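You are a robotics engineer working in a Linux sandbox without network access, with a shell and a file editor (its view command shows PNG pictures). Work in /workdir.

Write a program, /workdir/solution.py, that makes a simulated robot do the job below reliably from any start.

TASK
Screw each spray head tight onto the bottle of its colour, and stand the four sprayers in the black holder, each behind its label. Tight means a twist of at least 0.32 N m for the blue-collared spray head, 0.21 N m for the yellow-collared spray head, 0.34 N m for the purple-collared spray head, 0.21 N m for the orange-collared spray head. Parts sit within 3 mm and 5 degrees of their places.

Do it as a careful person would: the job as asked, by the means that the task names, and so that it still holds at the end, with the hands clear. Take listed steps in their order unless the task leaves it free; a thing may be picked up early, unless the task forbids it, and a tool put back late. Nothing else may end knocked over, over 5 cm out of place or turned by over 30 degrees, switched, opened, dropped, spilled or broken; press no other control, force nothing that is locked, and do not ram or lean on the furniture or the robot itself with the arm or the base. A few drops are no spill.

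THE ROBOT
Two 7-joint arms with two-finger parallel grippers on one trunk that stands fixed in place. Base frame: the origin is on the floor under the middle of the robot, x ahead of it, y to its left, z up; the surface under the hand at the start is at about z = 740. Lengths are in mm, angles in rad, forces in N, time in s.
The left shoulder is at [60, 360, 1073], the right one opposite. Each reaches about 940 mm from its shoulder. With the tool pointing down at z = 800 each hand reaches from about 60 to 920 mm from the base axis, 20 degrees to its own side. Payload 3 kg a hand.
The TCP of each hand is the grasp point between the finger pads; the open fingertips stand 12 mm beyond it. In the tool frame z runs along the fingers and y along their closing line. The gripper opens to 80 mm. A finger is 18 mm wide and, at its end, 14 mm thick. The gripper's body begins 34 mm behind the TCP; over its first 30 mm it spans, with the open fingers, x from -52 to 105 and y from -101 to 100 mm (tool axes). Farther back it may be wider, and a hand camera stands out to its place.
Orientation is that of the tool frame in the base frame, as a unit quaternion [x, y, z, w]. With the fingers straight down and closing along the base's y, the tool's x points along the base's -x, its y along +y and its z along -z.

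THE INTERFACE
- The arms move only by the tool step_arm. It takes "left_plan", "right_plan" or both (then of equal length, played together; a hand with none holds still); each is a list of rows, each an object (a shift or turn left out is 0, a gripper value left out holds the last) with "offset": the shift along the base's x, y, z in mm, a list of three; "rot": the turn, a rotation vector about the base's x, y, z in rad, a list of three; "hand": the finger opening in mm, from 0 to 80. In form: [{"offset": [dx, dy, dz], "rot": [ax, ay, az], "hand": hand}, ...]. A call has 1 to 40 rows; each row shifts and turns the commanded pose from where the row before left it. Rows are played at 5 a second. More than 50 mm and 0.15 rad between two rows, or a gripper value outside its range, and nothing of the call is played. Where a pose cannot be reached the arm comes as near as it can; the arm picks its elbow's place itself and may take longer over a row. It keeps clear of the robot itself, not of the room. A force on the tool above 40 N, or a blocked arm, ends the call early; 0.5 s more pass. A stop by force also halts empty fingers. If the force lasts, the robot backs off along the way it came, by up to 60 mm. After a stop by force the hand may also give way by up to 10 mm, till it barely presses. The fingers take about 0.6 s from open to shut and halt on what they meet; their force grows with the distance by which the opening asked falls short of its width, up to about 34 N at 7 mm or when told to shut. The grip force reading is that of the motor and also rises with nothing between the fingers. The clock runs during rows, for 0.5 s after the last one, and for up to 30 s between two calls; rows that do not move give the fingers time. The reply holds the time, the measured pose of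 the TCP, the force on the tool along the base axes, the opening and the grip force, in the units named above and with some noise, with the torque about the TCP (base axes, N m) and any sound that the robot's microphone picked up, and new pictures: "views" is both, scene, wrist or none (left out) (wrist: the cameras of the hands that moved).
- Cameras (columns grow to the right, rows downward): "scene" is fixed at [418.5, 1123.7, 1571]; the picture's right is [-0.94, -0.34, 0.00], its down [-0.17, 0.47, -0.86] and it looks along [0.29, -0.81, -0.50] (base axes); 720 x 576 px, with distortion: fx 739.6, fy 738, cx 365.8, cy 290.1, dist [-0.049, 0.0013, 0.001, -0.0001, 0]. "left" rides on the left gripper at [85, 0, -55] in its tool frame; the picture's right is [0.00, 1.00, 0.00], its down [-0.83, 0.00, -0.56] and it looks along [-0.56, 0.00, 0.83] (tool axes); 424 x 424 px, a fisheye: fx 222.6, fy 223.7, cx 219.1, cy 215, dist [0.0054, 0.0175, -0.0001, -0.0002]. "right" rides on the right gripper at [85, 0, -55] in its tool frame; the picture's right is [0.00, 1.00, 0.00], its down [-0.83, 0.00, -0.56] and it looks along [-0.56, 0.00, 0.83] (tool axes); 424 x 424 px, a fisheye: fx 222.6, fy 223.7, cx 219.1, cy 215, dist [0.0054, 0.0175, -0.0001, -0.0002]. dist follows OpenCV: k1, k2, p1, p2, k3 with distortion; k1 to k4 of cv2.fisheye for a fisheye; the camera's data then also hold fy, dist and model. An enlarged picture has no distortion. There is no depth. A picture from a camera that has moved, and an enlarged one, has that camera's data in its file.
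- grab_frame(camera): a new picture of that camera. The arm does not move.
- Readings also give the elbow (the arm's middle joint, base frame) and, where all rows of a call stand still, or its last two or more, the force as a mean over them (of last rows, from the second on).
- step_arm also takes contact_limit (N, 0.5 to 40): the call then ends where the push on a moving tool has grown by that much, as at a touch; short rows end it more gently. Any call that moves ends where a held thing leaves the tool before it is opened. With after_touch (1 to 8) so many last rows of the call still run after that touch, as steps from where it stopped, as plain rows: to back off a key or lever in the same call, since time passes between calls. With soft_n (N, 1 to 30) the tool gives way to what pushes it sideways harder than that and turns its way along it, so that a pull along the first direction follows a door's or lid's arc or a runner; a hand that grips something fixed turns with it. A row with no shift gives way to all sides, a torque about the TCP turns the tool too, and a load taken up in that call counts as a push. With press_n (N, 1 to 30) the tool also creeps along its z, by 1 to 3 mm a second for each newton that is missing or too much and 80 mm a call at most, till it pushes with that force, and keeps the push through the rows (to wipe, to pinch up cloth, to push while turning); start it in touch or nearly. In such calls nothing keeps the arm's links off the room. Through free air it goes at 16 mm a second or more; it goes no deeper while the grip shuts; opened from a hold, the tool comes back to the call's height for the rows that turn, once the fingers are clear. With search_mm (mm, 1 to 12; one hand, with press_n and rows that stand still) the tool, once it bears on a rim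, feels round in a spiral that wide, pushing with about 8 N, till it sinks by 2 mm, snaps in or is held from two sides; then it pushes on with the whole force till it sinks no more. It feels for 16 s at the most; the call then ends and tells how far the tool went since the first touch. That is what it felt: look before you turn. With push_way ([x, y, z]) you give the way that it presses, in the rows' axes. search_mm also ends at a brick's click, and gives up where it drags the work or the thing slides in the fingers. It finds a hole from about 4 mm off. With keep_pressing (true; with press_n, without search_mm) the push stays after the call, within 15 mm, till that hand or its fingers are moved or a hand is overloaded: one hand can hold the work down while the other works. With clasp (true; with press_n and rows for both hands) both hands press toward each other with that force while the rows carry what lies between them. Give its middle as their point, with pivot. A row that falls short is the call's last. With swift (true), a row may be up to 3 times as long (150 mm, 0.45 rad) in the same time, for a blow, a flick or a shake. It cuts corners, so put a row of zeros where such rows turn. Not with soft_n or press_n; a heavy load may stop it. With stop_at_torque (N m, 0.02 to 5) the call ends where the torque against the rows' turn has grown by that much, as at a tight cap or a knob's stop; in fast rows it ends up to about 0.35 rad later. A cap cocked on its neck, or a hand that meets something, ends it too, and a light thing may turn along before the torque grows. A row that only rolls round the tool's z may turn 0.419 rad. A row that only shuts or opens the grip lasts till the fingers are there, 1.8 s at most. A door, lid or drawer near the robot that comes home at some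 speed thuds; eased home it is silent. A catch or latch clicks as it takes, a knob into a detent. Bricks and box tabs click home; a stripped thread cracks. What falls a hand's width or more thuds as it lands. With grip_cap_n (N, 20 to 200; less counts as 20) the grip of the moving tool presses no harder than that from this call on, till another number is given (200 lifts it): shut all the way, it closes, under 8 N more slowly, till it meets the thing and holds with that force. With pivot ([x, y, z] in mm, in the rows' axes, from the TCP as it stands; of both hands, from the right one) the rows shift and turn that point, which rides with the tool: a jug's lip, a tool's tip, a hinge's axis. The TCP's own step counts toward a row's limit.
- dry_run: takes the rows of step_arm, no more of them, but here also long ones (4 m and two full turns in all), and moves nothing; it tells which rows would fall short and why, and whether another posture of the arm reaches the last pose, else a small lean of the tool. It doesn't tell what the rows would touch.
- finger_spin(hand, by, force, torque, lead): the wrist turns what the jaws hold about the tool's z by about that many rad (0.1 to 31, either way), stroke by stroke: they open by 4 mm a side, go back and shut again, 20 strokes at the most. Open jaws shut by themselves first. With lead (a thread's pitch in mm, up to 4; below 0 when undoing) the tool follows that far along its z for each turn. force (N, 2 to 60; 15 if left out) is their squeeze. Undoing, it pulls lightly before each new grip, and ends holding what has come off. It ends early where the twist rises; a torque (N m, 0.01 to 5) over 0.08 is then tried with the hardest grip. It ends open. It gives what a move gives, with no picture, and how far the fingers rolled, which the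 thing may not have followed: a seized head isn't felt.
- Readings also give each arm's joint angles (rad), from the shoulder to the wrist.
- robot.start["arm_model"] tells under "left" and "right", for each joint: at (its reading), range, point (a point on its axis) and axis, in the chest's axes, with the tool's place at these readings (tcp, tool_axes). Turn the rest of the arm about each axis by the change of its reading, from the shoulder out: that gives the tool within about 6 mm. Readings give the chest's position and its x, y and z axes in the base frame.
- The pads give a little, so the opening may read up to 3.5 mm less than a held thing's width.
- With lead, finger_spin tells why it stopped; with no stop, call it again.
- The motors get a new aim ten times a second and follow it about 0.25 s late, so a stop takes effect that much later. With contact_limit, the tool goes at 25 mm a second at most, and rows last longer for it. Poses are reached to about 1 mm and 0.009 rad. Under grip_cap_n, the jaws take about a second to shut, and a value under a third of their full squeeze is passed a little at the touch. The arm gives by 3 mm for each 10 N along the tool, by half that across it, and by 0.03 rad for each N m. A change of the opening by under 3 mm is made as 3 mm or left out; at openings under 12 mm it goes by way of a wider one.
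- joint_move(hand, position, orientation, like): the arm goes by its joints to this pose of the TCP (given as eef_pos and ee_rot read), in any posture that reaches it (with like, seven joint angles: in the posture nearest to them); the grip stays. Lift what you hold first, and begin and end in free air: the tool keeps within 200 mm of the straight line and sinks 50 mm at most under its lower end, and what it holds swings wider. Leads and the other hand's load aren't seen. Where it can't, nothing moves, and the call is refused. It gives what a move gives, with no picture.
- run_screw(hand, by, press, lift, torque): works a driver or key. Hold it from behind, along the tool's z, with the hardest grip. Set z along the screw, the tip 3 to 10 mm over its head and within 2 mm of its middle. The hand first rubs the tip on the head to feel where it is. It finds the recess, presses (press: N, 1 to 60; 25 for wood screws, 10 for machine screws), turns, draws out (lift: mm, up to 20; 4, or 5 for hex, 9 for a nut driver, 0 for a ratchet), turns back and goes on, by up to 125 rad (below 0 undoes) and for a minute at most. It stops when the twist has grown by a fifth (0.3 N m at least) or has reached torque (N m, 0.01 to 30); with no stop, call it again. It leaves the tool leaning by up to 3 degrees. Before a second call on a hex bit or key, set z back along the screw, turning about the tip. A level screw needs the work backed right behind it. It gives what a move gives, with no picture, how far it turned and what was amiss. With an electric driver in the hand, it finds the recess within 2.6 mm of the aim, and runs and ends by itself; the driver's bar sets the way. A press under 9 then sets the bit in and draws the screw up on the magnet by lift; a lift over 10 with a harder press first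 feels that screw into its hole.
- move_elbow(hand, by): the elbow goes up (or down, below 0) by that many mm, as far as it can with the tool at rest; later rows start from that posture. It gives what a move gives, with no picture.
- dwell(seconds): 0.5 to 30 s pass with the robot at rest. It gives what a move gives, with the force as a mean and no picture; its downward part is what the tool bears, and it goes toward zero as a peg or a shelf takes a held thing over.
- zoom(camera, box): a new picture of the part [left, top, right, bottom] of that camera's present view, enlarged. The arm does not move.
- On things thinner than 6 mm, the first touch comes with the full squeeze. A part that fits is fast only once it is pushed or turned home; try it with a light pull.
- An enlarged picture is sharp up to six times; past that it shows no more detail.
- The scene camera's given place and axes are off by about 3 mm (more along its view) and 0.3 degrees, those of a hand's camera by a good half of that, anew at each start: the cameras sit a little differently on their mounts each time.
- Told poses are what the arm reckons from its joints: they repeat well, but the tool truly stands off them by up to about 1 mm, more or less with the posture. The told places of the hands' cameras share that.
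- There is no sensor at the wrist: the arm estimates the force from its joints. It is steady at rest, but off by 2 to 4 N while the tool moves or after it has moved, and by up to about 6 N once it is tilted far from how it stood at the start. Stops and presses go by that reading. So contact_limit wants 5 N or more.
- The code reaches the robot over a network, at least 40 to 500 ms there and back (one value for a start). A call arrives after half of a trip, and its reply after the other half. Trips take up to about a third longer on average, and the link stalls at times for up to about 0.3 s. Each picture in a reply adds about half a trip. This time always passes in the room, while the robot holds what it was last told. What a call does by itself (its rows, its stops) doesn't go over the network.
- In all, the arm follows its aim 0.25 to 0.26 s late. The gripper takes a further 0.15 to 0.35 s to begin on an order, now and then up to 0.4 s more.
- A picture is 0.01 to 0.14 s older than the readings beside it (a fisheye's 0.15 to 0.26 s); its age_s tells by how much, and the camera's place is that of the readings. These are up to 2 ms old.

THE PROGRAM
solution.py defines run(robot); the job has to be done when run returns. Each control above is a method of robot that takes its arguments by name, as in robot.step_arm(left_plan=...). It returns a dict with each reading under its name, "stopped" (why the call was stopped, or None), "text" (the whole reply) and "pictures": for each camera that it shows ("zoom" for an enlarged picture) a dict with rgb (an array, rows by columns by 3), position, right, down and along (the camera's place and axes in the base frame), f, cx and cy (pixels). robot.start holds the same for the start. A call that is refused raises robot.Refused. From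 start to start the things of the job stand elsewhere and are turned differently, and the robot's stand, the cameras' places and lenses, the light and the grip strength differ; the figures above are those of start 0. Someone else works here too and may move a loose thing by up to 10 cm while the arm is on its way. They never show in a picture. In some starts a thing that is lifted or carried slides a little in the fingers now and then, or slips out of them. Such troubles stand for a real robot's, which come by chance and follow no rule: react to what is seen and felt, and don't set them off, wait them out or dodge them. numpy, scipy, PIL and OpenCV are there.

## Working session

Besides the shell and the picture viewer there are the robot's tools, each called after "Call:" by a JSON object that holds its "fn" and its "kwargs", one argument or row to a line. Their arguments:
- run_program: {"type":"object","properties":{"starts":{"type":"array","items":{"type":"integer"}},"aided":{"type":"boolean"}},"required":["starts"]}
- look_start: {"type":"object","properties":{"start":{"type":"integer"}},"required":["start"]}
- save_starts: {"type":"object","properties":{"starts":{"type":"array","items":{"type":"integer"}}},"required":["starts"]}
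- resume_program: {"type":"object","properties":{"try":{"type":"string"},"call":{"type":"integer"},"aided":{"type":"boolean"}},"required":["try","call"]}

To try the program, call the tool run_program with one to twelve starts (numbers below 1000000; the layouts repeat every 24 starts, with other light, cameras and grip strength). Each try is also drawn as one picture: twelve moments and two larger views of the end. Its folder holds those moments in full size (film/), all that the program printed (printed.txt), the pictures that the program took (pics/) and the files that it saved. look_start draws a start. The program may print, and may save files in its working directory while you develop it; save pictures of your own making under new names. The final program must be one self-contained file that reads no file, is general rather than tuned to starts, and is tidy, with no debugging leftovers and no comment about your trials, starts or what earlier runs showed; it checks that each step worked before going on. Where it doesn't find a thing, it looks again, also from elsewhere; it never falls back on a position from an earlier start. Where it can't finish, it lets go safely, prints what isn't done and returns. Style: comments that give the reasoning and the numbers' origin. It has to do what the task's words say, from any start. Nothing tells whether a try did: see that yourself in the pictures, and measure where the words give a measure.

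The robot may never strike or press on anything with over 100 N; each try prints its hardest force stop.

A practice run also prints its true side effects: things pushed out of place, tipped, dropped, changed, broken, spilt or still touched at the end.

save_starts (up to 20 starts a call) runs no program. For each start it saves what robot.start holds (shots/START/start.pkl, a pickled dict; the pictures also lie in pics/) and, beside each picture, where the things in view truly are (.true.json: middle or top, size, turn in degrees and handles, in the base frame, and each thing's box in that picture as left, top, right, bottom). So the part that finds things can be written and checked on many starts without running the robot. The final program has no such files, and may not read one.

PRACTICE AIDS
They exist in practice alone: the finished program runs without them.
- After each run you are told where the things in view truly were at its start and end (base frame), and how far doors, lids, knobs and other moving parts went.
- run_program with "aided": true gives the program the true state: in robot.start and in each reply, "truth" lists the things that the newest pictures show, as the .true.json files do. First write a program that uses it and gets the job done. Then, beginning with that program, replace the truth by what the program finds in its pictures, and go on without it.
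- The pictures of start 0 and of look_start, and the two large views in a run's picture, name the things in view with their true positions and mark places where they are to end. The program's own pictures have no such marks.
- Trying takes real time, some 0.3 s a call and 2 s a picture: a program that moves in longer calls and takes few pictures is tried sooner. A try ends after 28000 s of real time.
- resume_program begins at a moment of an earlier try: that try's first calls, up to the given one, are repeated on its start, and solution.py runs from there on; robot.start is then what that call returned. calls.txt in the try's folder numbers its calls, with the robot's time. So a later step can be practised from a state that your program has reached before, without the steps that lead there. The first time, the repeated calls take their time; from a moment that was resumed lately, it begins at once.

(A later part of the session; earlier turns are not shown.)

```bash
cd /workdir && cat $(ls -d runs/* | tail -1)/trace.txt | cut -c1-260
```

```text
[0s c0] back_off
[0s c0] survey
   calib right True [-1.81, -0.87, 0.23] 0.89
   calib left True [-0.2, 0.19, 1.15] 0.9
   v1 find True blue bottle (616.1,81.0,-0.0) a-86 l0.0 q0.96 eb[-0.9,-0.0,0.7] y-81 t0
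   v2 find True yellow bottle (480.9,-29.6,-0.0) a70 l0.0 q0.28 eb[-1.1,0.4,0.2] y-97 t0
   v3 find True purple bottle (832.8,54.5,-0.0) a11 l0.0 q0.14 eb[-1.2,-0.5,0.7] y-53 t0
   v4 find True orange bottle (473.3,102.9,-0.0) a20 l0.0 q0.23 eb[-1.7,-1.1,0.2] y-23 t0
   v5 find True blue head (718.5,-504.6,125.8) a92 l2.2 q0.09 eh[4.9,-3.7,-0.3] y-90 t0
   v6 find True yellow head (503.3,-503.6,125.7) a90 l1.2 q0.05 eh[0.3,-2.2,-0.1] y-90 t0
   v7 find True purple head (574.2,-504.1,125.9) a91 l1.7 q0.16 eh[1.1,-2.9,-0.1] y-90 t0
   v8 find True orange head (645.0,-504.2,126.0) a91 l1.8 q0.17 eh[1.8,-3.1,-0.1] y-90 t0
   rack (610.2,-504.1,0.0) a-0 l0.0 holder (665.7,-186.9,-0.1) a-0 l0.0 ['orange', 'purple', 'yellow', 'blue']
[9s c29] stand_for_work yellow bottle
   v9 l yellow bottle (483.2,-30.3,-0.0) a69 l0.0 q0.97 eb[1.2,-0.3,0.2] y-97 t0
   grip yellow bottle l [483.5,-30.7,140.0] w25.7 F[0.3,0.0,-1.1] tilt 0 [0.6, 0.4, 0.1, 2.1, -0.1, 0.7, -2.2]
   v10 l yellow bottle (456.2,-274.6,11.3) a60 l1.0 q0.96 eb[0.1,-0.1,-1.4] y-106 t0
   lower True l [457.9,-277.9,138.1] w25.7 F[-0.1,-0.8,0.4] (455.5,-278.0,-2.8) a60 l0.2
   v11 l yellow bottle (456.5,-278.3,-0.0) a60 l0.0 q0.94 eb[0.5,-0.3,0.2] y-105 t0
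[64s c48] mount yellow
   v12 r yellow head (503.1,-502.7,126.0) a90 l0.8 q0.77 eh[0.1,-1.1,0.2] y-90 t0
   grip yellow head r [503.0,-502.7,178.5] w14.4 F[0.0,0.9,0.8] tilt 11 [0.3, 0.0, -0.6, 2.4, 0.3, 0.8, -2.2]
   v13 r yellow head (450.1,-281.8,286.0) a33 l1.1 q0.88 eh[-3.0,-0.9,3.2] y-150 t1 | yellow bottle (454.7,-277.8,-0.1) a61 l0.0 q0.98 eb[-1.3,0.2,0.2] y-105 t0
   v14 r yellow head (455.3,-276.9,150.5) a30 l1.1 q0.89 eh[-1.7,-1.0,2.3] y-152 t2 | yellow bottle (455.1,-278.2,-0.1) a61 l0.0 q0.98 eb[-0.9,-0.2,0.1] y-105 t0
   lower True r [455.6,-277.9,192.9] w14.4 F[0.4,0.0,0.5] (455.7,-278.3,143.3) a30 l0.3
   v15 r yellow head (454.3,-278.0,149.9) a30 l0.5 q0.89 eh[-2.3,-1.3,3.3] y-151 t1 | yellow bottle (455.3,-278.2,-0.1) a65 l0.0 q0.97 eb[-0.7,-0.2,0.2] y-105 t0
   lower True r [455.3,-276.7,192.8] w14.4 F[-0.7,-0.7,-1.4] (454.9,-277.4,142.9) a30 l0.1
   v16 r yellow head (455.4,-278.4,150.2) a30 l0.2 q0.92 eh[-2.0,-1.0,2.6] y-151 t1 | yellow bottle (455.7,-278.0,-0.1) a68 l0.0 q0.97 eb[-0.3,-0.0,0.1] y-105 t0
   lower True r [457.6,-275.9,192.9] w14.4 F[-0.5,-1.1,0.6] (457.5,-276.9,142.7) a30 l0.3
   v17 r yellow head (455.8,-278.0,150.5) a30 l0.3 q0.89 eh[-1.5,-0.5,2.0] y-152 t1 | yellow bottle (455.7,-278.0,-0.1) a67 l0.0 q0.97 eb[-0.3,-0.0,0.1] y-105 t0
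   lower True r [454.2,-278.1,192.6] w14.4 F[0.4,-2.9,0.8] (454.0,-278.7,142.4) a30 l0.2
   v18 r yellow head (455.6,-277.6,150.4) a30 l0.3 q0.90 eh[-1.7,-1.1,2.9] y-152 t1 | yellow bottle (455.8,-278.0,-0.1) a67 l0.0 q0.97 eb[-0.2,-0.0,0.1] y-105 t0
   lower True r [455.6,-275.6,192.9] w14.4 F[0.3,-1.7,-0.3] (455.5,-276.3,142.3) a30 l0.2
   v19 r yellow head (455.5,-278.3,150.5) a30 l0.3 q0.89 eh[-1.7,-0.6,2.1] y-151 t1 | yellow bottle (456.0,-277.9,-0.1) a67 l0.0 q0.97 eb[0.0,0.1,0.1] y-105 t0
   lower True r [456.4,-278.2,193.0] w14.4 F[0.7,-0.3,-0.4] (456.8,-278.7,142.6) a30 l0.4
[155s c112] TROUBLE the yellow head does not go onto the neck < _run_module_as_main _run_code <module> run run make mount
[155s c112] back_off
[159s c113] survey
[167s c120] stand_for_work yellow bottle
[167s c120] mount yellow
   v20 r yellow head (449.2,-277.1,283.9) a0 l1.0 q0.88 eh[-3.2,1.1,3.1] y178 t1 | yellow bottle (455.9,-276.9,-0.1) a68 l0.0 q0.96 eb[-1.1,1.1,0.2] y-105 t0
   v21 r yellow head (456.8,-275.9,150.0) a-2 l0.5 q0.94 eh[-2.3,0.7,2.5] y178 t2 | yellow bottle (456.1,-277.6,-0.1) a66 l0.0 q0.97 eb[-0.9,0.4,0.2] y-105 t0
   lower True r [456.7,-276.9,185.5] w14.4 F[1.8,-0.2,-0.6] (456.1,-277.7,135.3) a0 l0.4
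[196s c137] screw yellow sprayer
   v22 r yellow sprayer (460.7,-279.6,-0.0) a0 l0.0 q0.77 eb[1.7,0.4,0.2] y-105 t0 eh[1.7,0.5,3.0] y-180 t0
   grip yellow sprayer r [460.8,-279.8,186.2] w14.4 F[-1.1,-1.2,-0.8] tilt 0 [0.7, -0.2, -0.5, 2.7, -0.1, 0.6, -2.8]
   press 37 r [464.5,-278.9,183.7] w14.4 F[4.1,0.1,20.8]  eb[0.3,1.0,-2.3] y-120 t0 eh[0.0,1.0,2.5] y-90 t0
   v23 r yellow sprayer (464.6,-280.8,-0.1) a90 l0.0 q0.90 eb[0.6,-0.8,0.2] y-120 t0 eh[0.7,-0.8,1.9] y-90 t0
   grip yellow sprayer r [464.7,-280.9,183.2] w14.4 F[-1.2,-0.2,-0.8] tilt 0 [0.6, -0.2, -0.5, 2.7, -0.1, 0.6, -1.3]
   press 20 r [466.8,-280.5,182.6] w14.4 F[-4.4,-1.9,18.9]  eb[0.3,0.1,-0.4] y-162 t0 eh[0.3,0.5,2.4] y141 t0
   v24 r yellow sprayer (466.8,-281.0,-0.0) a-40 l0.0 q0.78 eb[-0.2,0.0,0.2] y-162 t0 eh[-0.1,-0.8,2.0] y141 t0
   grip yellow sprayer r [466.6,-281.2,182.1] w14.4 F[0.6,-0.8,0.1] tilt 0 [0.9, -0.2, -0.7, 2.7, -0.2, 0.6, -2.1]
   v25 l yellow sprayer (465.2,-281.7,-2.1) a-41 l0.4 q0.96 eb[-0.5,-0.3,-1.8] y-162 t0 eh[-1.6,-0.2,-0.1] y141 t0
   grip yellow sprayer l [466.7,-279.9,95.5] w58.9 F[-0.1,-1.5,-0.3] tilt 68 [0.6, 0.9, 0.3, 1.6, 1.7, 0.7, -2.5]
      tw 0.34 r-0.09 l-0.76 w14.4 58.9 F[0.8, -1.3, -0.3] [-162.0, 141.0]
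      tw 0.54 r0.08 l-0.99 w14.4 58.9 F[0.1, -1.0, -0.1] [-162.0, 138.0]
      tw 0.53 r0.04 l-1.01 w14.4 58.9 F[-0.5, 0.0, -0.7] [-162.0, 135.0]
      tw 0.56 r0.08 l-1.04 w14.4 58.9 F[-0.4, 0.3, -0.2] [-163.0, 132.0]
      tw 0.64 r0.16 l-1.11 w14.4 58.8 F[-0.3, -0.5, -0.3] [-163.0, 129.0]
      tw 0.63 r0.15 l-1.11 w14.4 58.8 F[1.1, -1.1, 0.4] [-163.0, 126.0]
      tw 0.62 r0.12 l-1.13 w14.4 58.8 F[1.4, -1.1, 0.4] [-163.0, 123.0]
      tw 0.73 r0.19 l-1.28 w14.4 58.4 F[1.8, 0.1, 0.4] [-164.0, 121.0]
      tw 0.89 r0.37 l-1.41 w14.5 57.8 F[1.9, -0.2, 0.6] [-167.0, 118.0]
      tw 0.97 r0.56 l-1.37 w15.0 57.8 F[0.9, -0.3, 0.2] [-167.0, 118.0]
      tw 1.04 r0.64 l-1.44 w15.6 57.8 F[0.1, -0.4, 0.9] [-167.0, 118.0]
[300s c187] shelve yellow sprayer
   v26 l yellow sprayer (467.1,-277.7,-0.1) a-67 l0.0 q0.77 eb[0.1,1.3,0.2] y-166 t0 eh[-2.3,0.7,1.9] y120 t0
   grip yellow sprayer l [466.3,-277.7,182.3] w14.4 F[-1.2,0.2,-0.2] tilt 30 [1.2, 0.6, -0.2, 1.7, 0.6, 0.3, -0.6]
[328s c204] TROUBLE the yellow sprayer or the holder is not where it was < run make shelve measure measure
   v27 l yellow sprayer (667.6,-136.8,47.8) a-60 l0.2 q0.96 eb[0.4,1.0,0.1] y-165 t0 eh[-0.1,1.3,1.8] y120 t0 | holder (665.7,-186.9,-0.1) a-0 l0.0 q0.56
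[328s c204] end real 381s cpu 20s
```

```bash
cd /workdir && ls -la . src dev runs && cat build.sh && wc -l src/* dev/*.py && cat src/00_doc.py src/10_geometry.py src/20_shapes.py
```

```text
.:
total 140
drwxr-xr-x  9 agent agent  4096 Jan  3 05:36 .
drwxr-xr-x 22 root  root   4096 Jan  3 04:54 ..
drwxr-xr-x  2 agent agent  4096 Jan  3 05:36 __pycache__
-rwxr-xr-x  1 agent agent   229 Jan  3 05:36 build.sh
drwxr-xr-x  2 agent agent  4096 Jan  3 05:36 dev
-rw-r--r--  1 agent agent   678 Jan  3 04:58 geo.py
drwxr-xr-x  2 agent agent  4096 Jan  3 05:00 pics
drwxr-xr-x 16 agent agent  4096 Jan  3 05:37 runs
drwxr-xr-x 26 agent agent  4096 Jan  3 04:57 shots
-rw-r--r--  1 agent agent 91348 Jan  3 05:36 solution.py
drwxr-xr-x  2 agent agent  4096 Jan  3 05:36 src
drwxr-xr-x  3 agent agent  4096 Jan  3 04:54 start0
-rw-r--r--  1 agent agent   694 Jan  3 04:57 tab.py

dev:
total 88
drwxr-xr-x 2 agent agent 4096 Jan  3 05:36 .
drwxr-xr-x 9 agent agent 4096 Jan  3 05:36 ..
-rw-r--r-- 1 agent agent 3991 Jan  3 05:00 base0.py
-rw-r--r-- 1 agent agent 1625 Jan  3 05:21 colstat.py
-rw-r--r-- 1 agent agent 6019 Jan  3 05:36 debug.py
-rw-r--r-- 1 agent agent 1908 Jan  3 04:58 e1.py
-rw-r--r-- 1 agent agent 1868 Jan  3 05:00 e2.py
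-rw-r--r-- 1 agent agent  718 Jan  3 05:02 e3.py
-rw-r--r-- 1 agent agent 1158 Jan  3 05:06 e4.py
-rw-r--r-- 1 agent agent 1100 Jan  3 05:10 e5.py
-rw-r--r-- 1 agent agent 1697 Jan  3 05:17 e6.py
-rw-r--r-- 1 agent agent  527 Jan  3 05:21 e7.py
-rw-r--r-- 1 agent agent  324 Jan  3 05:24 e8.py
-rw-r--r-- 1 agent agent 1562 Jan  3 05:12 fit_holder.py
-rw-r--r-- 1 agent agent 1234 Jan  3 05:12 kin0.py
-rw-r--r-- 1 agent agent  470 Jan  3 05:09 last.py
-rwxr-xr-x 1 agent agent  169 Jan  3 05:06 last.sh
-rw-r--r-- 1 agent agent 4041 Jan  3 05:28 lib.py
-rw-r--r-- 1 agent agent  518 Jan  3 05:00 mont.py
-rw-r--r-- 1 agent agent 1362 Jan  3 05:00 rect.py
-rw-r--r-- 1 agent agent  202 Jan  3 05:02 tr.py

runs:
total 64
drwxr-xr-x 16 agent agent 4096 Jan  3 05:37 .
drwxr-xr-x  9 agent agent 4096 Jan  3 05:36 ..
drwxr-xr-x  3 agent agent 4096 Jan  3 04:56 002_start1
drwxr-xr-x  4 agent agent 4096 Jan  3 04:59 004_start10
drwxr-xr-x  4 agent agent 4096 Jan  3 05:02 005_start6
drwxr-xr-x  4 agent agent 4096 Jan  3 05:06 006_start6
drwxr-xr-x  4 agent agent 4096 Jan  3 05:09 007_start6
drwxr-xr-x  4 agent agent 4096 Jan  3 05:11 008_start13
drwxr-xr-x  4 agent agent 4096 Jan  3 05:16 009_start6
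drwxr-xr-x  4 agent agent 4096 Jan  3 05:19 010_start6
drwxr-xr-x  4 agent agent 4096 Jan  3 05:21 011_start21
drwxr-xr-x  4 agent agent 4096 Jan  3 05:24 012_start1
drwxr-xr-x  4 agent agent 4096 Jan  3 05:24 012_start12
drwxr-xr-x  4 agent agent 4096 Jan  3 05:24 012_start2
drwxr-xr-x  4 agent agent 4096 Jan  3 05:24 012_start8
drwxr-xr-x  4 agent agent 4096 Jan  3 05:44 013_start6

src:
total 108
drwxr-xr-x 2 agent agent  4096 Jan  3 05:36 .
drwxr-xr-x 9 agent agent  4096 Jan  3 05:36 ..
-rw-r--r-- 1 agent agent   618 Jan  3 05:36 00_doc.py
-rw-r--r-- 1 agent agent  2948 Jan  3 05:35 10_geometry.py
-rw-r--r-- 1 agent agent  8003 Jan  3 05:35 20_shapes.py
-rw-r--r-- 1 agent agent  3768 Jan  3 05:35 25_things.py
-rw-r--r-- 1 agent agent 16410 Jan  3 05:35 30_vision.py
-rw-r--r-- 1 agent agent 10768 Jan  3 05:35 40_planning.py
-rw-r--r-- 1 agent agent 16681 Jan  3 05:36 50_cell.py
-rw-r--r-- 1 agent agent 26118 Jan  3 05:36 60_job.py
#!/bin/bash
cd /workdir
if [ "$1" = final ]; then cat src/*.py > solution.py; else cat src/*.py dev/debug.py $2 > solution.py; echo "MAX_TROUBLES=${1:-2}" >> solution.py; fi
python3 -m py_compile solution.py && wc -l solution.py
    10 src/00_doc.py
    98 src/10_geometry.py
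   181 src/20_shapes.py
    87 src/25_things.py
   307 src/30_vision.py
   213 src/40_planning.py
   339 src/50_cell.py
   507 src/60_job.py
    78 dev/base0.py
    31 dev/colstat.py
    84 dev/debug.py
    34 dev/e1.py
    43 dev/e2.py
    15 dev/e3.py
    28 dev/e4.py
    27 dev/e5.py
    31 dev/e6.py
     7 dev/e7.py
     9 dev/e8.py
    27 dev/fit_holder.py
    24 dev/kin0.py
     6 dev/last.py
    76 dev/lib.py
     8 dev/mont.py
    22 dev/rect.py
     2 dev/tr.py
  2294 total
"""Screw four spray heads onto their bottles and stand the sprayers in the holder.

For each colour: the bottle is set on a free spot in front of the holder; the head is taken from
the rack (or picked up where it lies) and its tube is fed into the bottle; the right hand runs the
thread down; the left hand holds the bottle while the right one tightens; and the sprayer is stood
in the cup behind its label. Things are found by fitting the outlines of their shapes to the
pictures, and every step is checked by sight or by feel. After a mishap the robot looks over the
bench again and goes on from what it finds.
"""

import itertools
from collections import namedtuple
from functools import lru_cache

import cv2
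import numpy as np
from scipy.spatial import ConvexHull
from scipy.spatial.transform import Rotation

DEG = np.pi / 180
TABLE = 740.0  # height of the table top, from the robot's description
HANDS = ("left", "right")
OTHER = {"left": "right", "right": "left"}
TIGHT = {"blue": 0.32, "yellow": 0.21, "purple": 0.34, "orange": 0.21}  # N m, from the task
COLOURS = tuple(TIGHT)
RANDOM = np.random.default_rng(0)


class Trouble(Exception):
    """A step did not work out; the caller looks again and tries anew."""


# ---------------------------------------------------------------------------------------------
# Poses: 4 x 4 matrices, in mm and rad
# ---------------------------------------------------------------------------------------------

def motion(twist):
    """The pose (or stack of poses) that is given by a shift and a rotation vector."""
    twist = np.asarray(twist, float)
    pose = np.zeros(twist.shape[:-1] + (4, 4))
    turned = Rotation.from_rotvec(twist[..., 3:].reshape(-1, 3)).as_matrix()
    pose[..., :3, :3] = turned.reshape(twist.shape[:-1] + (3, 3))
    pose[..., :3, 3] = twist[..., :3]
    pose[..., 3, 3] = 1
    return pose


def shift(x=0.0, y=0.0, z=0.0):
    return motion([x, y, z, 0, 0, 0])


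def turn(x=0.0, y=0.0, z=0.0):
    return motion([0, 0, 0, x, y, z])


def turn_about(point, angle):
    """A turn about the vertical through a point."""
    return shift(*point) @ turn(z=angle) @ shift(*-np.asarray(point))


def inverse(pose):
    return np.linalg.inv(pose)


def apply(pose, points):
    return np.asarray(points) @ pose[:3, :3].T + pose[:3, 3]


def place(pose):
    return pose[..., :3, 3]


def heading(pose):
    return np.arctan2(pose[1, 0], pose[0, 0])


def lean(pose):
    """The angle between a pose's z and the vertical."""
    return np.arccos(np.clip(pose[2, 2], -1, 1))


def length(vectors):
    return np.linalg.norm(vectors, axis=-1)


def wrap(angle):
    return (angle + np.pi) % (2 * np.pi) - np.pi


def difference(start, end):
    """The shift and the rotation vector, in base axes, that lead from one pose to another."""
    turned = end[..., :3, :3] @ np.swapaxes(start[..., :3, :3], -1, -2)
    return np.concatenate([place(end) - place(start), Rotation.from_matrix(turned).as_rotvec()], -1)


def advanced(start, twist):
    """The counterpart of difference: the pose(s) that a twist in base axes leads to."""
    end = motion(twist)
    end[..., :3, :3] = end[..., :3, :3] @ start[..., :3, :3]
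    end[..., :3, 3] += place(start)
    return end


def line(start, end, step, angle):
    """Evenly spaced poses after start, up to end, at most step mm and angle rad apart."""
    twist = difference(start, end)
    count = max(1, int(np.ceil(max(length(twist[:3]) / step, length(twist[3:]) / angle))))
    return advanced(start, np.arange(1, count + 1)[:, None] / count * twist)


# ---------------------------------------------------------------------------------------------
# Shapes. Everything is made of convex parts, which serve both for matching outlines in the
# pictures and for keeping clear. Sizes are in mm, measured in enlarged pictures of the things.
# ---------------------------------------------------------------------------------------------

class Part:
    """A convex piece. Its tint is the colour by which it is recognised, if any."""

    def __init__(self, corners, tint=None):
        corners = np.asarray(corners, float)
        hull = ConvexHull(corners)
        self.tint = tint
        self.corners = corners[hull.vertices]
        self.triangles = corners[hull.simplices]
        self.planes = np.unique(hull.equations.round(4), axis=0)
        self.low, self.high = corners.min(0), corners.max(0)

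    def distance(self, points):
        """Signed distance of points; beyond an edge it comes out short, which is the safe side."""
        return (points @ self.planes[:, :3].T + self.planes[:, 3]).max(1)

    def entry(self, eye, points):
        """Where the rays from eye through points enter the part: 1 at the point, inf if never."""
        height = self.planes[:, :3] @ eye + self.planes[:, 3]
        rate = (points - eye) @ self.planes[:, :3].T + 1e-9
        share = -height / rate
        first = np.where(rate < 0, share, 0).max(1)
        last = np.where(rate > 0, share, np.inf).min(1)
        return np.where(first < last, first, np.inf)

    @lru_cache(maxsize=None)
    def skin(self, spacing):
        """Points all over the surface, about this far apart."""
        points = []
        for a, b, c in self.triangles:
            count = int(2 * length(np.array([a - b, b - c, c - a])).max() / spacing) + 1
            u, v = np.mgrid[:count + 1, :count + 1].reshape(2, -1, 1) / count
            points.append((a + u * (b - a) + v * (c - a))[(u + v).ravel() <= 1])
        points = np.vstack([self.corners] + points)
        return points[np.unique(np.round(points / spacing), axis=0, return_index=True)[1]]


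def block(xs, ys, zs, tint=None):
    return Part(list(itertools.product(xs, ys, zs)), tint)


def slab(outline, width, tint=None):
    """A part with this (x, z) outline, centred on y = 0."""
    return Part([(x, side * width / 2, z) for x, z in outline for side in (-1, 1)], tint)


def lathed(profile, tint=None, pose=np.eye(4), sides=32):
    """A round part with this (z, radius) profile."""
    angles = np.arange(sides) * 2 * np.pi / sides
    widen = 1 + (np.pi / sides) ** 2 / 6  # gives the polygon the mean width of the circle
    rings = [(widen * r * np.cos(a), widen * r * np.sin(a), z) for z, r in profile for a in angles]
    return Part(apply(pose, rings), tint)


class Thing:
    """Convex parts that move together. The pose is None while the thing has not been found."""

    def __init__(self, name, parts, pose=None):
        self.name, self.parts, self.pose = name, list(parts), pose

    def bounds(self):
        return (np.min([part.low for part in self.parts], 0),
                np.max([part.high for part in self.parts], 0))

    def skin(self, spacing=4):
        return np.vstack([part.skin(spacing) for part in self.parts])

    def ball(self):
        """The middle and the radius of a ball round the tinted parts."""
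        corners = np.vstack([part.corners for part in self.parts if part.tint])
        middle = (corners.min(0) + corners.max(0)) / 2
        return apply(self.pose, middle), length(corners - middle).max()


TUBE = [(0, 0, 0), (0, 0, -55), (6, 0, -115.5)]


def head_parts(colour):
    """Origin in the middle of the collar's lower edge, z up its axis, x towards the nozzle."""
    parts = [
        lathed([(0, 16.5), (1, 16.8), (15, 16.7), (17.5, 14.5)], colour),
        lathed([(47, 7.8), (60.5, 7.2), (64.8, 4.5)], colour, shift(z=51.5) @ turn(y=90 * DEG), 16),
        slab([(34.5, 43.5), (46.4, 43.5), (49.4, 26), (35.5, 19.3)], 11, colour),
        slab([(49.4, 26), (35.5, 19.3), (48, 8), (55.3, 8)], 11, colour),
        slab([(48, 8), (55.3, 8), (63, -9), (59.8, -11)], 11, colour),
        slab([(-29.5, 45), (-30.5, 49.5), (-14, 58.5), (17, 62.3), (46.5, 59.3), (46.5, 44)], 14.4),
        lathed([(17.5, 13.5), (19.5, 13.3), (39, 6.5)], sides=12),
        slab([(-9, 26), (8, 26), (34, 30), (34, 44), (-14, 45)], 10),
    ]
    square = np.array([(1.8, 0, 0), (0, 1.8, 0), (-1.8, 0, 0), (0, -1.8, 0)])
    return parts + [Part(np.vstack([square + a, square + b])) for a, b in zip(TUBE, TUBE[1:])]


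SMOOTH = [(0, 32), (2, 37), (6, 40), (15, 41), (25, 40.8), (40, 39.6), (60, 36.7), (80, 32.5),
          (95, 28.6), (110, 23.7), (120, 18.6), (126.4, 13.3), (142.5, 13.3)]
FLUTED = [(0, 28), (3, 33), (8, 36.2), (20, 38.9), (40, 39.4), (60, 38), (80, 33.9), (100, 27.1),
          (115, 19.1), (123.8, 13.3), (139.5, 13.3)]
PROFILES = {"yellow": SMOOTH, "orange": SMOOTH, "blue": FLUTED, "purple": FLUTED}


def bottle_parts(colour):
    """Origin in the middle of the foot."""
    return [lathed(PROFILES[colour][:-1], colour), lathed(PROFILES[colour][-2:], colour)]


CUP_PITCH = 100.0
CUP_YS = CUP_PITCH * np.arange(-1.5, 2)
CUP_FLOOR = 3.0
LABEL_X = -55.3


def holder_parts(labels=()):
    """Origin on the table between the middle cups, y along the row, labels towards -x."""
    parts = [lathed([(0, 48), (28.5, 48)], "black", shift(y=y), 48) for y in CUP_YS]
    parts.append(block((LABEL_X, LABEL_X + 3), (-200, 200), (0, 33.5), "black"))
    parts.append(block((LABEL_X, 50), (-200, 200), (0, 3), "black"))
    for y, colour in zip(CUP_YS, labels):
        parts.append(block((LABEL_X - 0.3, LABEL_X - 0.1), (y - 40, y + 40), (6.5, 30), colour))
    return parts


RING_PITCH = 70.0
RING_XS = RING_PITCH * np.arange(-1.5, 2)
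RING_FLOOR = 126.0


def rack_parts():
    """Origin on the table under the middle of the beam, x along it."""
    parts = [block((-140, 140), (-30, 30), (0, 5)), block((-138, 138), (-8, 8), (120, 126))]
    parts += [block((x - 3, x + 3), (-8, 8), (0, 126)) for x in (-135, 135)]
    return parts + [lathed([(121, 21), (137, 21)], pose=shift(x), sides=16) for x in RING_XS]


# The bench top in the holder's frame, as its two corners. A wall rises from its far edge.
BENCH = np.array([(-300, -365, 0), (228, 335, 0)])


def room_parts():
    """The table tops, the wall, and what stands on the tables either side, in the holder's frame."""
    (_, right, _), (far, left, _) = BENCH
    return [block((-700, far), (-1500, 1500), (-100, 0)),
            block((far - 5, far + 200), (-1500, 1500), (-100, 1500)),
            block((-700, far), (left + 40, 1500), (0, 90)),
            block((-700, far), (-1500, right - 150), (0, 260)),
            block((40, far), (-1500, right - 10), (0, 30))]


@lru_cache
def finger_parts(opening):
    """The two fingers in the tool frame."""
    parts = []
    for side in (-1, 1):
        face = opening / 2
        parts.append(block((-9, 9), (side * face, side * (face + 14)), (-9, 12)))
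        parts.append(Part([(x, side * (face + y), z) for x in (-10.5, 10.5)
                           for y, z in ((3, -9), (14, -9), (26, -27), (26, -37), (0, -37))]))
    return parts


# The black pads of the open fingers, on which the hand's camera is calibrated.
PAD_PARTS = [Part([(side_x * x, side_y * y, z) for side_x in (-1, 1) for y in (40.2, 49.2)
                   for x, z in ((9.2, -5), (9.2, 9.2), (6.7, 11.7))], "black") for side_y in (-1, 1)]

# The rest of the hand in the tool frame: palm, box on its back, camera, camera stalk, flange
# with the bump and the plug on its sides, and wrist.
HAND_PARTS = [
    block((-20, 20), (-101, 101), (-110, -35)),
    block((-52, -20), (-18, 18), (-100, -48)),
    block((74, 112), (-14, 14), (-87, -49)),
    slab([(20, -90), (20, -108), (93, -87), (80, -68)], 28),
    lathed([(-295, 46), (-100, 46)], sides=16),
    lathed([(-162, 32), (-112, 32)], pose=shift(48, 48), sides=8),
    block((-20, 20), (-75, -40), (-160, -110)),
]
```

```bash
cd /workdir && cat src/25_things.py src/30_vision.py
```

```text
# ---------------------------------------------------------------------------------------------
# The loose things and how they can be held
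# ---------------------------------------------------------------------------------------------

DOWN = turn(y=np.pi)  # the tool with its fingers down and its camera towards -x
ROLLS = (np.eye(4), turn(z=np.pi))  # the two ways round in which the jaws can close
SHROUD = 52.0  # height of the middle of a head's flat-sided top over its collar's edge
SLIPPED_ON = 8.0  # a collar drops this far over the neck before the threads meet,
SEATED = 12.0  # and sits this far over it, about one turn later, when it is home

# pose: the tool in the thing's frame; width: of the thing there; opening: of the jaws before.
Grasp = namedtuple("Grasp", "pose width opening penalty")


def tilted(degrees):
    """The tool pointing down and leaning this far towards -x, about its closing line."""
    return turn(y=-degrees * DEG) @ DOWN


def shroud_grasps(base=0.0, tilts=(0,), rolls=ROLLS):
    """From above by the flat sides of the head, well behind the trigger."""
    return [Grasp(shift(z=base + SHROUD) @ tilted(tilt) @ roll, 14.4, 40, abs(tilt) / 400)
            for tilt in tilts for roll in rolls]


def flank_grasps(point, width, opening, tilts, swings, closing=90):
    """From either flank of a head; the jaws close across its axis, or along it with closing 0."""
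    return [Grasp(shift(*point) @ turn(x=side * 90 * DEG) @ turn(z=closing * DEG)
                  @ turn(x=swing * DEG) @ tilted(tilt) @ roll,
                  width, opening, (abs(tilt) + abs(swing)) / 300)
            for side in (-1, 1) for tilt in tilts for swing in swings for roll in ROLLS]


def round_grasps(height, width, opening, tilts):
    """From all round a bottle."""
    return [Grasp(shift(z=height) @ turn(z=side * DEG) @ tilted(tilt) @ roll, width, opening, tilt / 400)
            for side in range(0, 360, 20) for tilt in tilts for roll in ROLLS]


class Head(Thing):
    """Hangs in a ring of the rack, or lies on a flank with its tube 10 degrees up."""

    rests = [shift(z=TABLE + RING_FLOOR)] + [shift(z=TABLE + 18.5) @ turn(x=side * 100 * DEG)
                                             for side in (-1, 1)]

    def __init__(self, colour):
        super().__init__(f"{colour} head", head_parts(colour))


class Bottle(Thing):
    rests = [shift(z=TABLE), shift(z=TABLE + 44) @ turn(x=98 * DEG)]

    def __init__(self, colour):
        super().__init__(f"{colour} bottle", bottle_parts(colour))
        self.height = PROFILES[colour][-1][0]

    def grasps(self):
        """By the neck, with the fingertips just short of the shoulder."""
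        return round_grasps(self.height - 2, 27, 56, (0, 20, 35, 50, 65))


class Sprayer(Thing):
    """A bottle with its head on, in the bottle's frame with x towards the nozzle."""

    rests = Bottle.rests[:1] + [Bottle.rests[1] @ turn(z=a * DEG) for a in (-20, 45, 135, 200)]

    def __init__(self, colour, pose):
        super().__init__(f"{colour} sprayer", [], pose)
        self.colour, self.height, self.tight = colour, PROFILES[colour][-1][0], False
        self.seat(SLIPPED_ON)

    def seat(self, depth):
        """Put the collar this far down over the neck."""
        self.collar = self.height - depth
        self.parts = bottle_parts(self.colour) + [Part(part.corners + [0, 0, self.collar], part.tint)
                                                  for part in head_parts(self.colour)]

    def grasps(self):
        if upright(self):
            return shroud_grasps(self.collar, (0, 15, 30, -15, -30))
        return flank_grasps((0, 0, self.collar + 6), 33.5, 46, (-20, 0, 20), (-40, -20, 0, 20, 40))


def upright(thing):
    return lean(thing.pose) < 20 * DEG


# ---------------------------------------------------------------------------------------------
# Seeing
# ---------------------------------------------------------------------------------------------

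# Hue (degrees), its half range and the least saturation of each plastic, once the picture is
# balanced on the white table. Yellow and orange stop short of bare wood (hue 34 to 38).
TINTS = {"orange": (16, 14, 0.33), "yellow": (51, 12, 0.33),
         "blue": (222, 18, 0.28), "purple": (274, 24, 0.22)}


def ramp(values, zero, one):
    return np.clip((values - zero) / (one - zero), 0, 1)


class View:
    """A picture and its camera.

    Pictures of one station share the error of their camera's place; doubt is its size in mm.
    """

    def __init__(self, picture, white, camera, station, doubt, correction=0.0):
        self.camera, self.station, self.doubt = camera, station, doubt
        self.eye = np.array(picture["position"], float) + correction
        self.axes = np.array([picture[name] for name in ("right", "down", "along")], float)
        self.focal = np.array([picture["f"], picture.get("fy", picture["f"])])
        self.centre = np.array([picture["cx"], picture["cy"]])
        self.fisheye = picture.get("model") == "fisheye"
        self.distortion = picture.get("dist")
        self.rgb = cv2.GaussianBlur((picture["rgb"] / white).astype(np.float32), (0, 0), 0.8)
        self.size = np.array(self.rgb.shape[1::-1])
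        self.maps = {}

    def project(self, points):
        x, y, z = self.axes @ (np.atleast_2d(points) - self.eye).T
        k = self.distortion
        if self.fisheye:
            radius = np.hypot(x, y) + 1e-9
            angle = np.arctan2(radius, z)
            bent = angle * np.polyval([k[3], k[2], k[1], k[0], 1], np.minimum(angle, 1.6) ** 2)
            a, b = x * bent / radius, y * bent / radius
        else:
            a, b = x / np.maximum(z, 1), y / np.maximum(z, 1)
            if k is not None:
                square = np.minimum(a * a + b * b, 2)
                scale = np.polyval([k[4], k[1], k[0], 1], square)
                a, b = (a * scale + 2 * k[2] * a * b + k[3] * (square + 2 * a * a),
                        b * scale + 2 * k[3] * a * b + k[2] * (square + 2 * b * b))
        return np.stack([a, b], 1) * self.focal + self.centre

    def contains(self, pixels, border=2):
        inside = ((pixels >= border) & (pixels <= self.size - 1 - border)).all(-1)
        if self.fisheye:  # the lens leaves the corners of the picture black
            inside &= length(pixels - self.centre) < 0.55 * self.size[0]
        return inside

    def evidence(self, tint):
        """For each pixel, from 0 to 1, how much it looks like this tint."""
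        if tint not in self.maps:
            hue, saturation, value = cv2.split(cv2.cvtColor(self.rgb, cv2.COLOR_RGB2HSV))
            if tint == "black":  # black plastic returns at most a quarter of the table's light
                found = ramp(value, 0.44, 0.28)
            else:
                middle, spread, least = TINTS[tint]
                found = (ramp(abs((hue - middle + 180) % 360 - 180), spread + 2, spread - 2)
                         * ramp(saturation, least - 0.08, least + 0.08) * ramp(value, 0.2, 0.3))
            self.maps[tint] = found
        return self.maps[tint]


def sample(image, pixels):
    """Bilinear samples of an image at an (n, m, 2) array of pixels."""
    return cv2.remap(image, pixels.astype(np.float32), None, cv2.INTER_LINEAR,
                     borderMode=cv2.BORDER_REPLICATE)


def first_hit(things, eye, points, choose):
    """Part.entry for the nearest of the chosen parts of these things."""
    nearest = np.full(len(points), np.inf)
    for thing in things:
        back = inverse(thing.pose)
        local_eye, local = apply(back, eye), apply(back, points)
        rays = (local - local_eye) / length(local - local_eye)[:, None]
        for part in filter(choose, thing.parts):
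            middle = (part.low + part.high) / 2 - local_eye
            near = middle @ middle - (rays @ middle) ** 2 < length(part.high - part.low) ** 2 / 4
            if near.any():
                entry = part.entry(local_eye, local[near])
                entry[entry == 0] = np.inf  # a camera is not blinded by its own housing
                nearest[near] = np.minimum(nearest[near], entry)
    return nearest


def outline(thing, tint, view, others):
    """Points on the visible outline of a thing's parts of one tint, and their outward normals."""
    points, normals = [], []
    for part in thing.parts:
        if part.tint != tint:
            continue
        corners = apply(thing.pose, part.corners)
        # The hull is taken on a plane that faces the part, where straight edges stay straight.
        rays = corners - view.eye
        basis = np.linalg.svd(rays.mean(0)[None])[2]
        flat = 1000 * (rays @ basis[1:].T) / abs(rays @ basis[0])[:, None]
        ring = corners[cv2.convexHull(flat.astype(np.float32), returnPoints=False).ravel()]
        edges = np.roll(ring, -1, 0) - ring
        across = np.cross(edges, ring - view.eye)
        run = np.r_[0, np.cumsum(length(across) / length(ring - view.eye))]
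        index = np.interp(np.arange(1, run[-1], 2.0), run, np.arange(len(run)))
        edge = index.astype(int)
        found = ring[edge] + (index - edge)[:, None] * edges[edge]
        normal = across[edge] / length(across[edge])[:, None]
        points.append(found)
        normals.append(normal * np.sign(((found - corners.mean(0)) * normal).sum(1))[:, None])
    points, normals = np.vstack(points), np.vstack(normals)
    keep = view.contains(view.project(points), 5)
    points, normals = points[keep], normals[keep]
    # No edge shows against the same tint, nor behind anything else.
    things = [thing] + [other for other in others if other is not thing]
    merged = first_hit(things, view.eye, points + normals, lambda part: part.tint == tint)
    hidden = first_hit(things, view.eye, points, lambda part: part.tint != tint)
    keep = np.isinf(merged) & (hidden > 1.0002)
    return points[keep], normals[keep]


def find_edges(view, tint, points, normals, reach):
    """How far outward (mm) the tint ends from each point, nan if not within reach; mm a pixel."""
    pixels = view.project(points)
    outward = view.project(points + normals) - pixels
    scale = length(outward)
    outward /= scale[:, None]
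    span = int(max(3, reach * scale.mean()))
    steps = np.arange(-span - 4, span + 5)
    tinted = sample(view.evidence(tint), pixels[:, None] + steps[:, None] * outward[:, None])
    kernel = np.array([[1, 1, 1, 1, 0, -1, -1, -1, -1]], np.float32) / 4
    drop = cv2.filter2D(tinted, -1, kernel)[:, 4:-4]
    steps = steps[4:-4]
    best = (drop * (1 - 0.4 * abs(steps) / span)).argmax(1)
    # Tint is not linear in the light, so the edge is placed by the blend of the raw colours.
    around = steps[best][:, None] + np.arange(-4, 5)
    colours = sample(view.rgb, pixels[:, None] + around[..., None] * outward[:, None])
    inner, outer = colours[:, :2].mean(1, keepdims=True), colours[:, -2:].mean(1, keepdims=True)
    blend = ((colours - outer) * (inner - outer)).sum(2) / (((inner - outer) ** 2).sum(2) + 1e-6)
    offset = (steps[best] + np.clip(blend[:, 1:-1], 0, 1).sum(1) - 3.5) / scale
    return np.where(drop[np.arange(len(best)), best] > 0.35, offset, np.nan), 1 / scale


def fit(doubts, views, others, reach=10.0):
    """Move things until their outlines lie on the edges in the views.

    doubts maps each thing to (frame, six standard deviations of its pose in that frame). The
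    places of the cameras are adjusted along with them, so things that are seen together come out
    right against each other. Returns for each thing the share of its outline that is matched.
    """
    things = list(doubts)
    stations = list({view.station: view.doubt for view in views}.items())
    spread = np.concatenate([doubts[thing][1] for thing in things]
                            + [[doubt] * 3 for _, doubt in stations])
    column = {station: 6 * len(things) + 3 * i for i, (station, _) in enumerate(stations)}
    poses, eyes = [thing.pose for thing in things], [view.eye for view in views]
    state = np.zeros(len(spread))
    for window in np.geomspace(reach, 1.5, 7):
        normal_matrix, gradient = np.diag(spread ** -2.0), -state * spread ** -2.0
        matched, expected = np.zeros((2, len(things)))
        for (i, thing), view in itertools.product(enumerate(things), views):
            frame = doubts[thing][0]
            for tint in sorted({part.tint for part in thing.parts if part.tint}):
                points, normals = outline(thing, tint, view, others)
                if not len(points):
                    continue
                offset, pixel = find_edges(view, tint, points, normals, window)
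                found = np.isfinite(offset)
                offset = np.nan_to_num(offset)
                matched[i] += (found & (abs(offset) < 1 + pixel)).sum()
                expected[i] += len(points)
                # Neighbouring points share their errors, hence the generous 0.7 mm.
                noise = 0.7 + 2 * pixel
                weight = found / noise ** 2 / (1 + (offset / (0.4 * window + pixel)) ** 2) ** 2
                rows = np.zeros((len(points), len(state)))
                lever = points - apply(frame, state[6 * i:6 * i + 3])
                rows[:, 6 * i:6 * i + 3] = normals @ frame[:3, :3]
                rows[:, 6 * i + 3:6 * i + 6] = np.cross(lever, normals) @ frame[:3, :3]
                rows[:, column[view.station]:column[view.station] + 3] = -normals
                normal_matrix += rows.T @ (rows * weight[:, None])
                gradient += rows.T @ (offset * weight)
        state += np.linalg.solve(normal_matrix, gradient)
        for i, thing in enumerate(things):
            frame = doubts[thing][0]
            thing.pose = frame @ motion(state[6 * i:6 * i + 6]) @ inverse(frame) @ poses[i]
        for view, eye in zip(views, eyes):
            view.eye = eye + state[column[view.station]:column[view.station] + 3]
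    for view, eye in zip(views, eyes):
        view.eye = eye
    # The 5 keeps a few stray points from passing as a perfect match.
    return dict(zip(things, matched / (expected + 5)))


def unexplained(view, tint, known):
    """The pixels of a tint that none of the known things accounts for."""
    mask = (view.evidence(tint) > 0.5).astype(np.uint8)
    for thing in known:
        for part in thing.parts:
            corners = apply(thing.pose, part.corners)
            if part.tint == tint and view.contains(view.project(corners)).any():
                hull = cv2.convexHull(np.clip(view.project(corners), -3000, 3000).astype(np.int32))
                rim = (3 + view.doubt) * view.focal[0] / length(corners[0] - view.eye)
                cv2.fillConvexPoly(mask, hull, 0)
                cv2.polylines(mask, [hull], True, 0, int(2 * rim) + 2)
    return mask


def search(thing, rests, views, known, low, high):
    """Likely poses of a thing between the corners low and high (x, y), the best first.

    rests are its ways of standing or lying, as poses over the base's origin. Each point of the
    room is rated by how near it comes to the thing's tint in all views; random poses then climb
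    towards the places where all of the thing's tinted bulk is rated well.
    """
    tinted = [part for part in thing.parts if part.tint]
    bulk = np.vstack([0.9 * RANDOM.choice(part.corners, 60 // len(tinted))
                      + 0.1 * part.corners.mean(0) for part in tinted])
    origin = np.r_[low, TABLE - 10]
    extent = np.r_[high, TABLE + 210] - origin
    step = (extent.prod() / 4e5) ** (1 / 3)
    shape = (extent / step).astype(int) + 1
    grid = origin + step * np.indices(shape).reshape(3, -1).T
    cap = 15.0  # mm; a view in which the thing is hidden must not outvote the others
    rating = np.zeros(len(grid))
    for view in views:
        away = cv2.distanceTransform(1 - unexplained(view, tinted[0].tint, known), cv2.DIST_L2, 3)
        pixels = view.project(grid)
        column, row = np.clip(pixels + 0.5, 0, view.size - 1).astype(int).T
        miss = np.minimum(away[row, column], 1e3) * length(grid - view.eye) / view.focal[0]
        miss = np.clip(miss - view.doubt / 2, 0, cap)
        rating += np.where(view.contains(pixels), miss, 0.7 * cap) / len(views)
    rating = np.pad(rating.reshape(shape)[1:-1, 1:-1, 1:-1], 1, constant_values=cap).ravel()

    def cost(poses):
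        points = poses[:, :3, :3] @ bulk.T + place(poses)[..., None]
        cells = np.round((np.swapaxes(points, 0, 1) - origin[:, None, None]) / step).astype(int)
        return rating[np.ravel_multi_index(cells, shape, mode="clip")].mean(1)

    results = []
    for rest in rests:
        poses = motion(RANDOM.uniform([*low, 0, 0, 0, -np.pi], [*high, 0, 0, 0, np.pi], (20000, 6)))
        poses = poses @ rest
        poses = poses[np.argsort(cost(poses))[:80]]
        for size in np.geomspace(1, 0.1, 10):
            nudges = RANDOM.normal(size=(len(poses), 25, 6)) * [10, 10, 3, 0.06, 0.06, 0.3] * size
            nudges[:, 0] = 0
            trials = advanced(poses[:, None], nudges)
            costs = cost(trials.reshape(-1, 4, 4)).reshape(len(poses), -1)
            poses = trials[np.arange(len(poses)), costs.argmin(1)]
        # Each way of resting gets its say: the rating alone does not tell them apart well.
        distinct = []
        for value, pose in sorted(zip(costs.min(1), poses), key=lambda result: result[0]):
            if value < 0.8 * cap and all(length(apply(pose, bulk) - apply(other, bulk)).mean() > 25
                                         for _, other in distinct):
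                distinct.append((value, pose))
        results += distinct[:2]
    return [pose for _, pose in sorted(results, key=lambda result: result[0])]


def search_holder(views):
    """The pose at which a black bar of the holder's size stands out most from the table."""
    step, best = 5, (-1, None)
    cells = np.stack(np.meshgrid(np.arange(-400, 400, step), np.arange(-800, 800, step), [15],
                                 indexing="ij"), -1)[:, :, 0]
    for angle in np.arange(-24, 25, 4) * DEG:
        frame = shift(680, 0, TABLE) @ turn(z=angle)  # the middle of what the arms reach
        dark, seen = np.zeros((2,) + cells.shape[:2])
        for view in views:
            pixels = view.project(apply(frame, cells.reshape(-1, 3))).reshape(*cells.shape[:2], 2)
            dark += view.contains(pixels) * sample(view.evidence("black"), pixels)
            seen += view.contains(pixels)
        dark = (dark + 0.1) / (seen + 0.2)
        inner, outer = (cv2.boxFilter(dark, -1, size, normalize=False) for size in ((81, 21), (93, 33)))
        contrast = inner / (81 * 21) - (outer - inner) / (93 * 33 - 81 * 21)
        x, y, _ = cells.reshape(-1, 3)[contrast.argmax()]
        best = max(best, (contrast.max(), frame @ shift(x, y)), key=lambda result: result[0])
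    return best[1]


def read_labels(holder_pose, views):
    """The colours of the four labels, or None where they do not show clearly."""
    seen = np.zeros((len(CUP_YS), len(COLOURS)))
    for (i, middle), view in itertools.product(enumerate(CUP_YS), views):
        patch = [(LABEL_X, middle + y, z) for y in range(-36, 37, 4) for z in range(10, 27, 4)]
        pixels = view.project(apply(holder_pose, patch))[None]
        seen[i] += [(sample(view.evidence(colour), pixels) * view.contains(pixels)).mean()
                    for colour in COLOURS]
    ranked = sorted((seen[range(len(CUP_YS)), order].sum(), order)
                    for order in itertools.permutations(range(len(COLOURS))))
    return [COLOURS[i] for i in ranked[-1][1]] if ranked[-1][0] > ranked[-2][0] + 0.3 else None


def edge_strength(thing, views, others):
    """The mean contrast along a white thing's outline, give or take 3 mm."""
    contrasts = [np.zeros(1)]
    for view in views:
        points, normals = outline(thing, None, view, others)
        if len(points):
            across = points[:, None] + np.arange(-3, 4)[:, None] * normals[:, None]
            colours = sample(view.rgb, view.project(across.reshape(-1, 3)).reshape(-1, 7, 2))
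            contrasts.append(np.minimum(np.ptp(colours, axis=1).max(1), 0.12))
    return np.concatenate(contrasts).mean()
```

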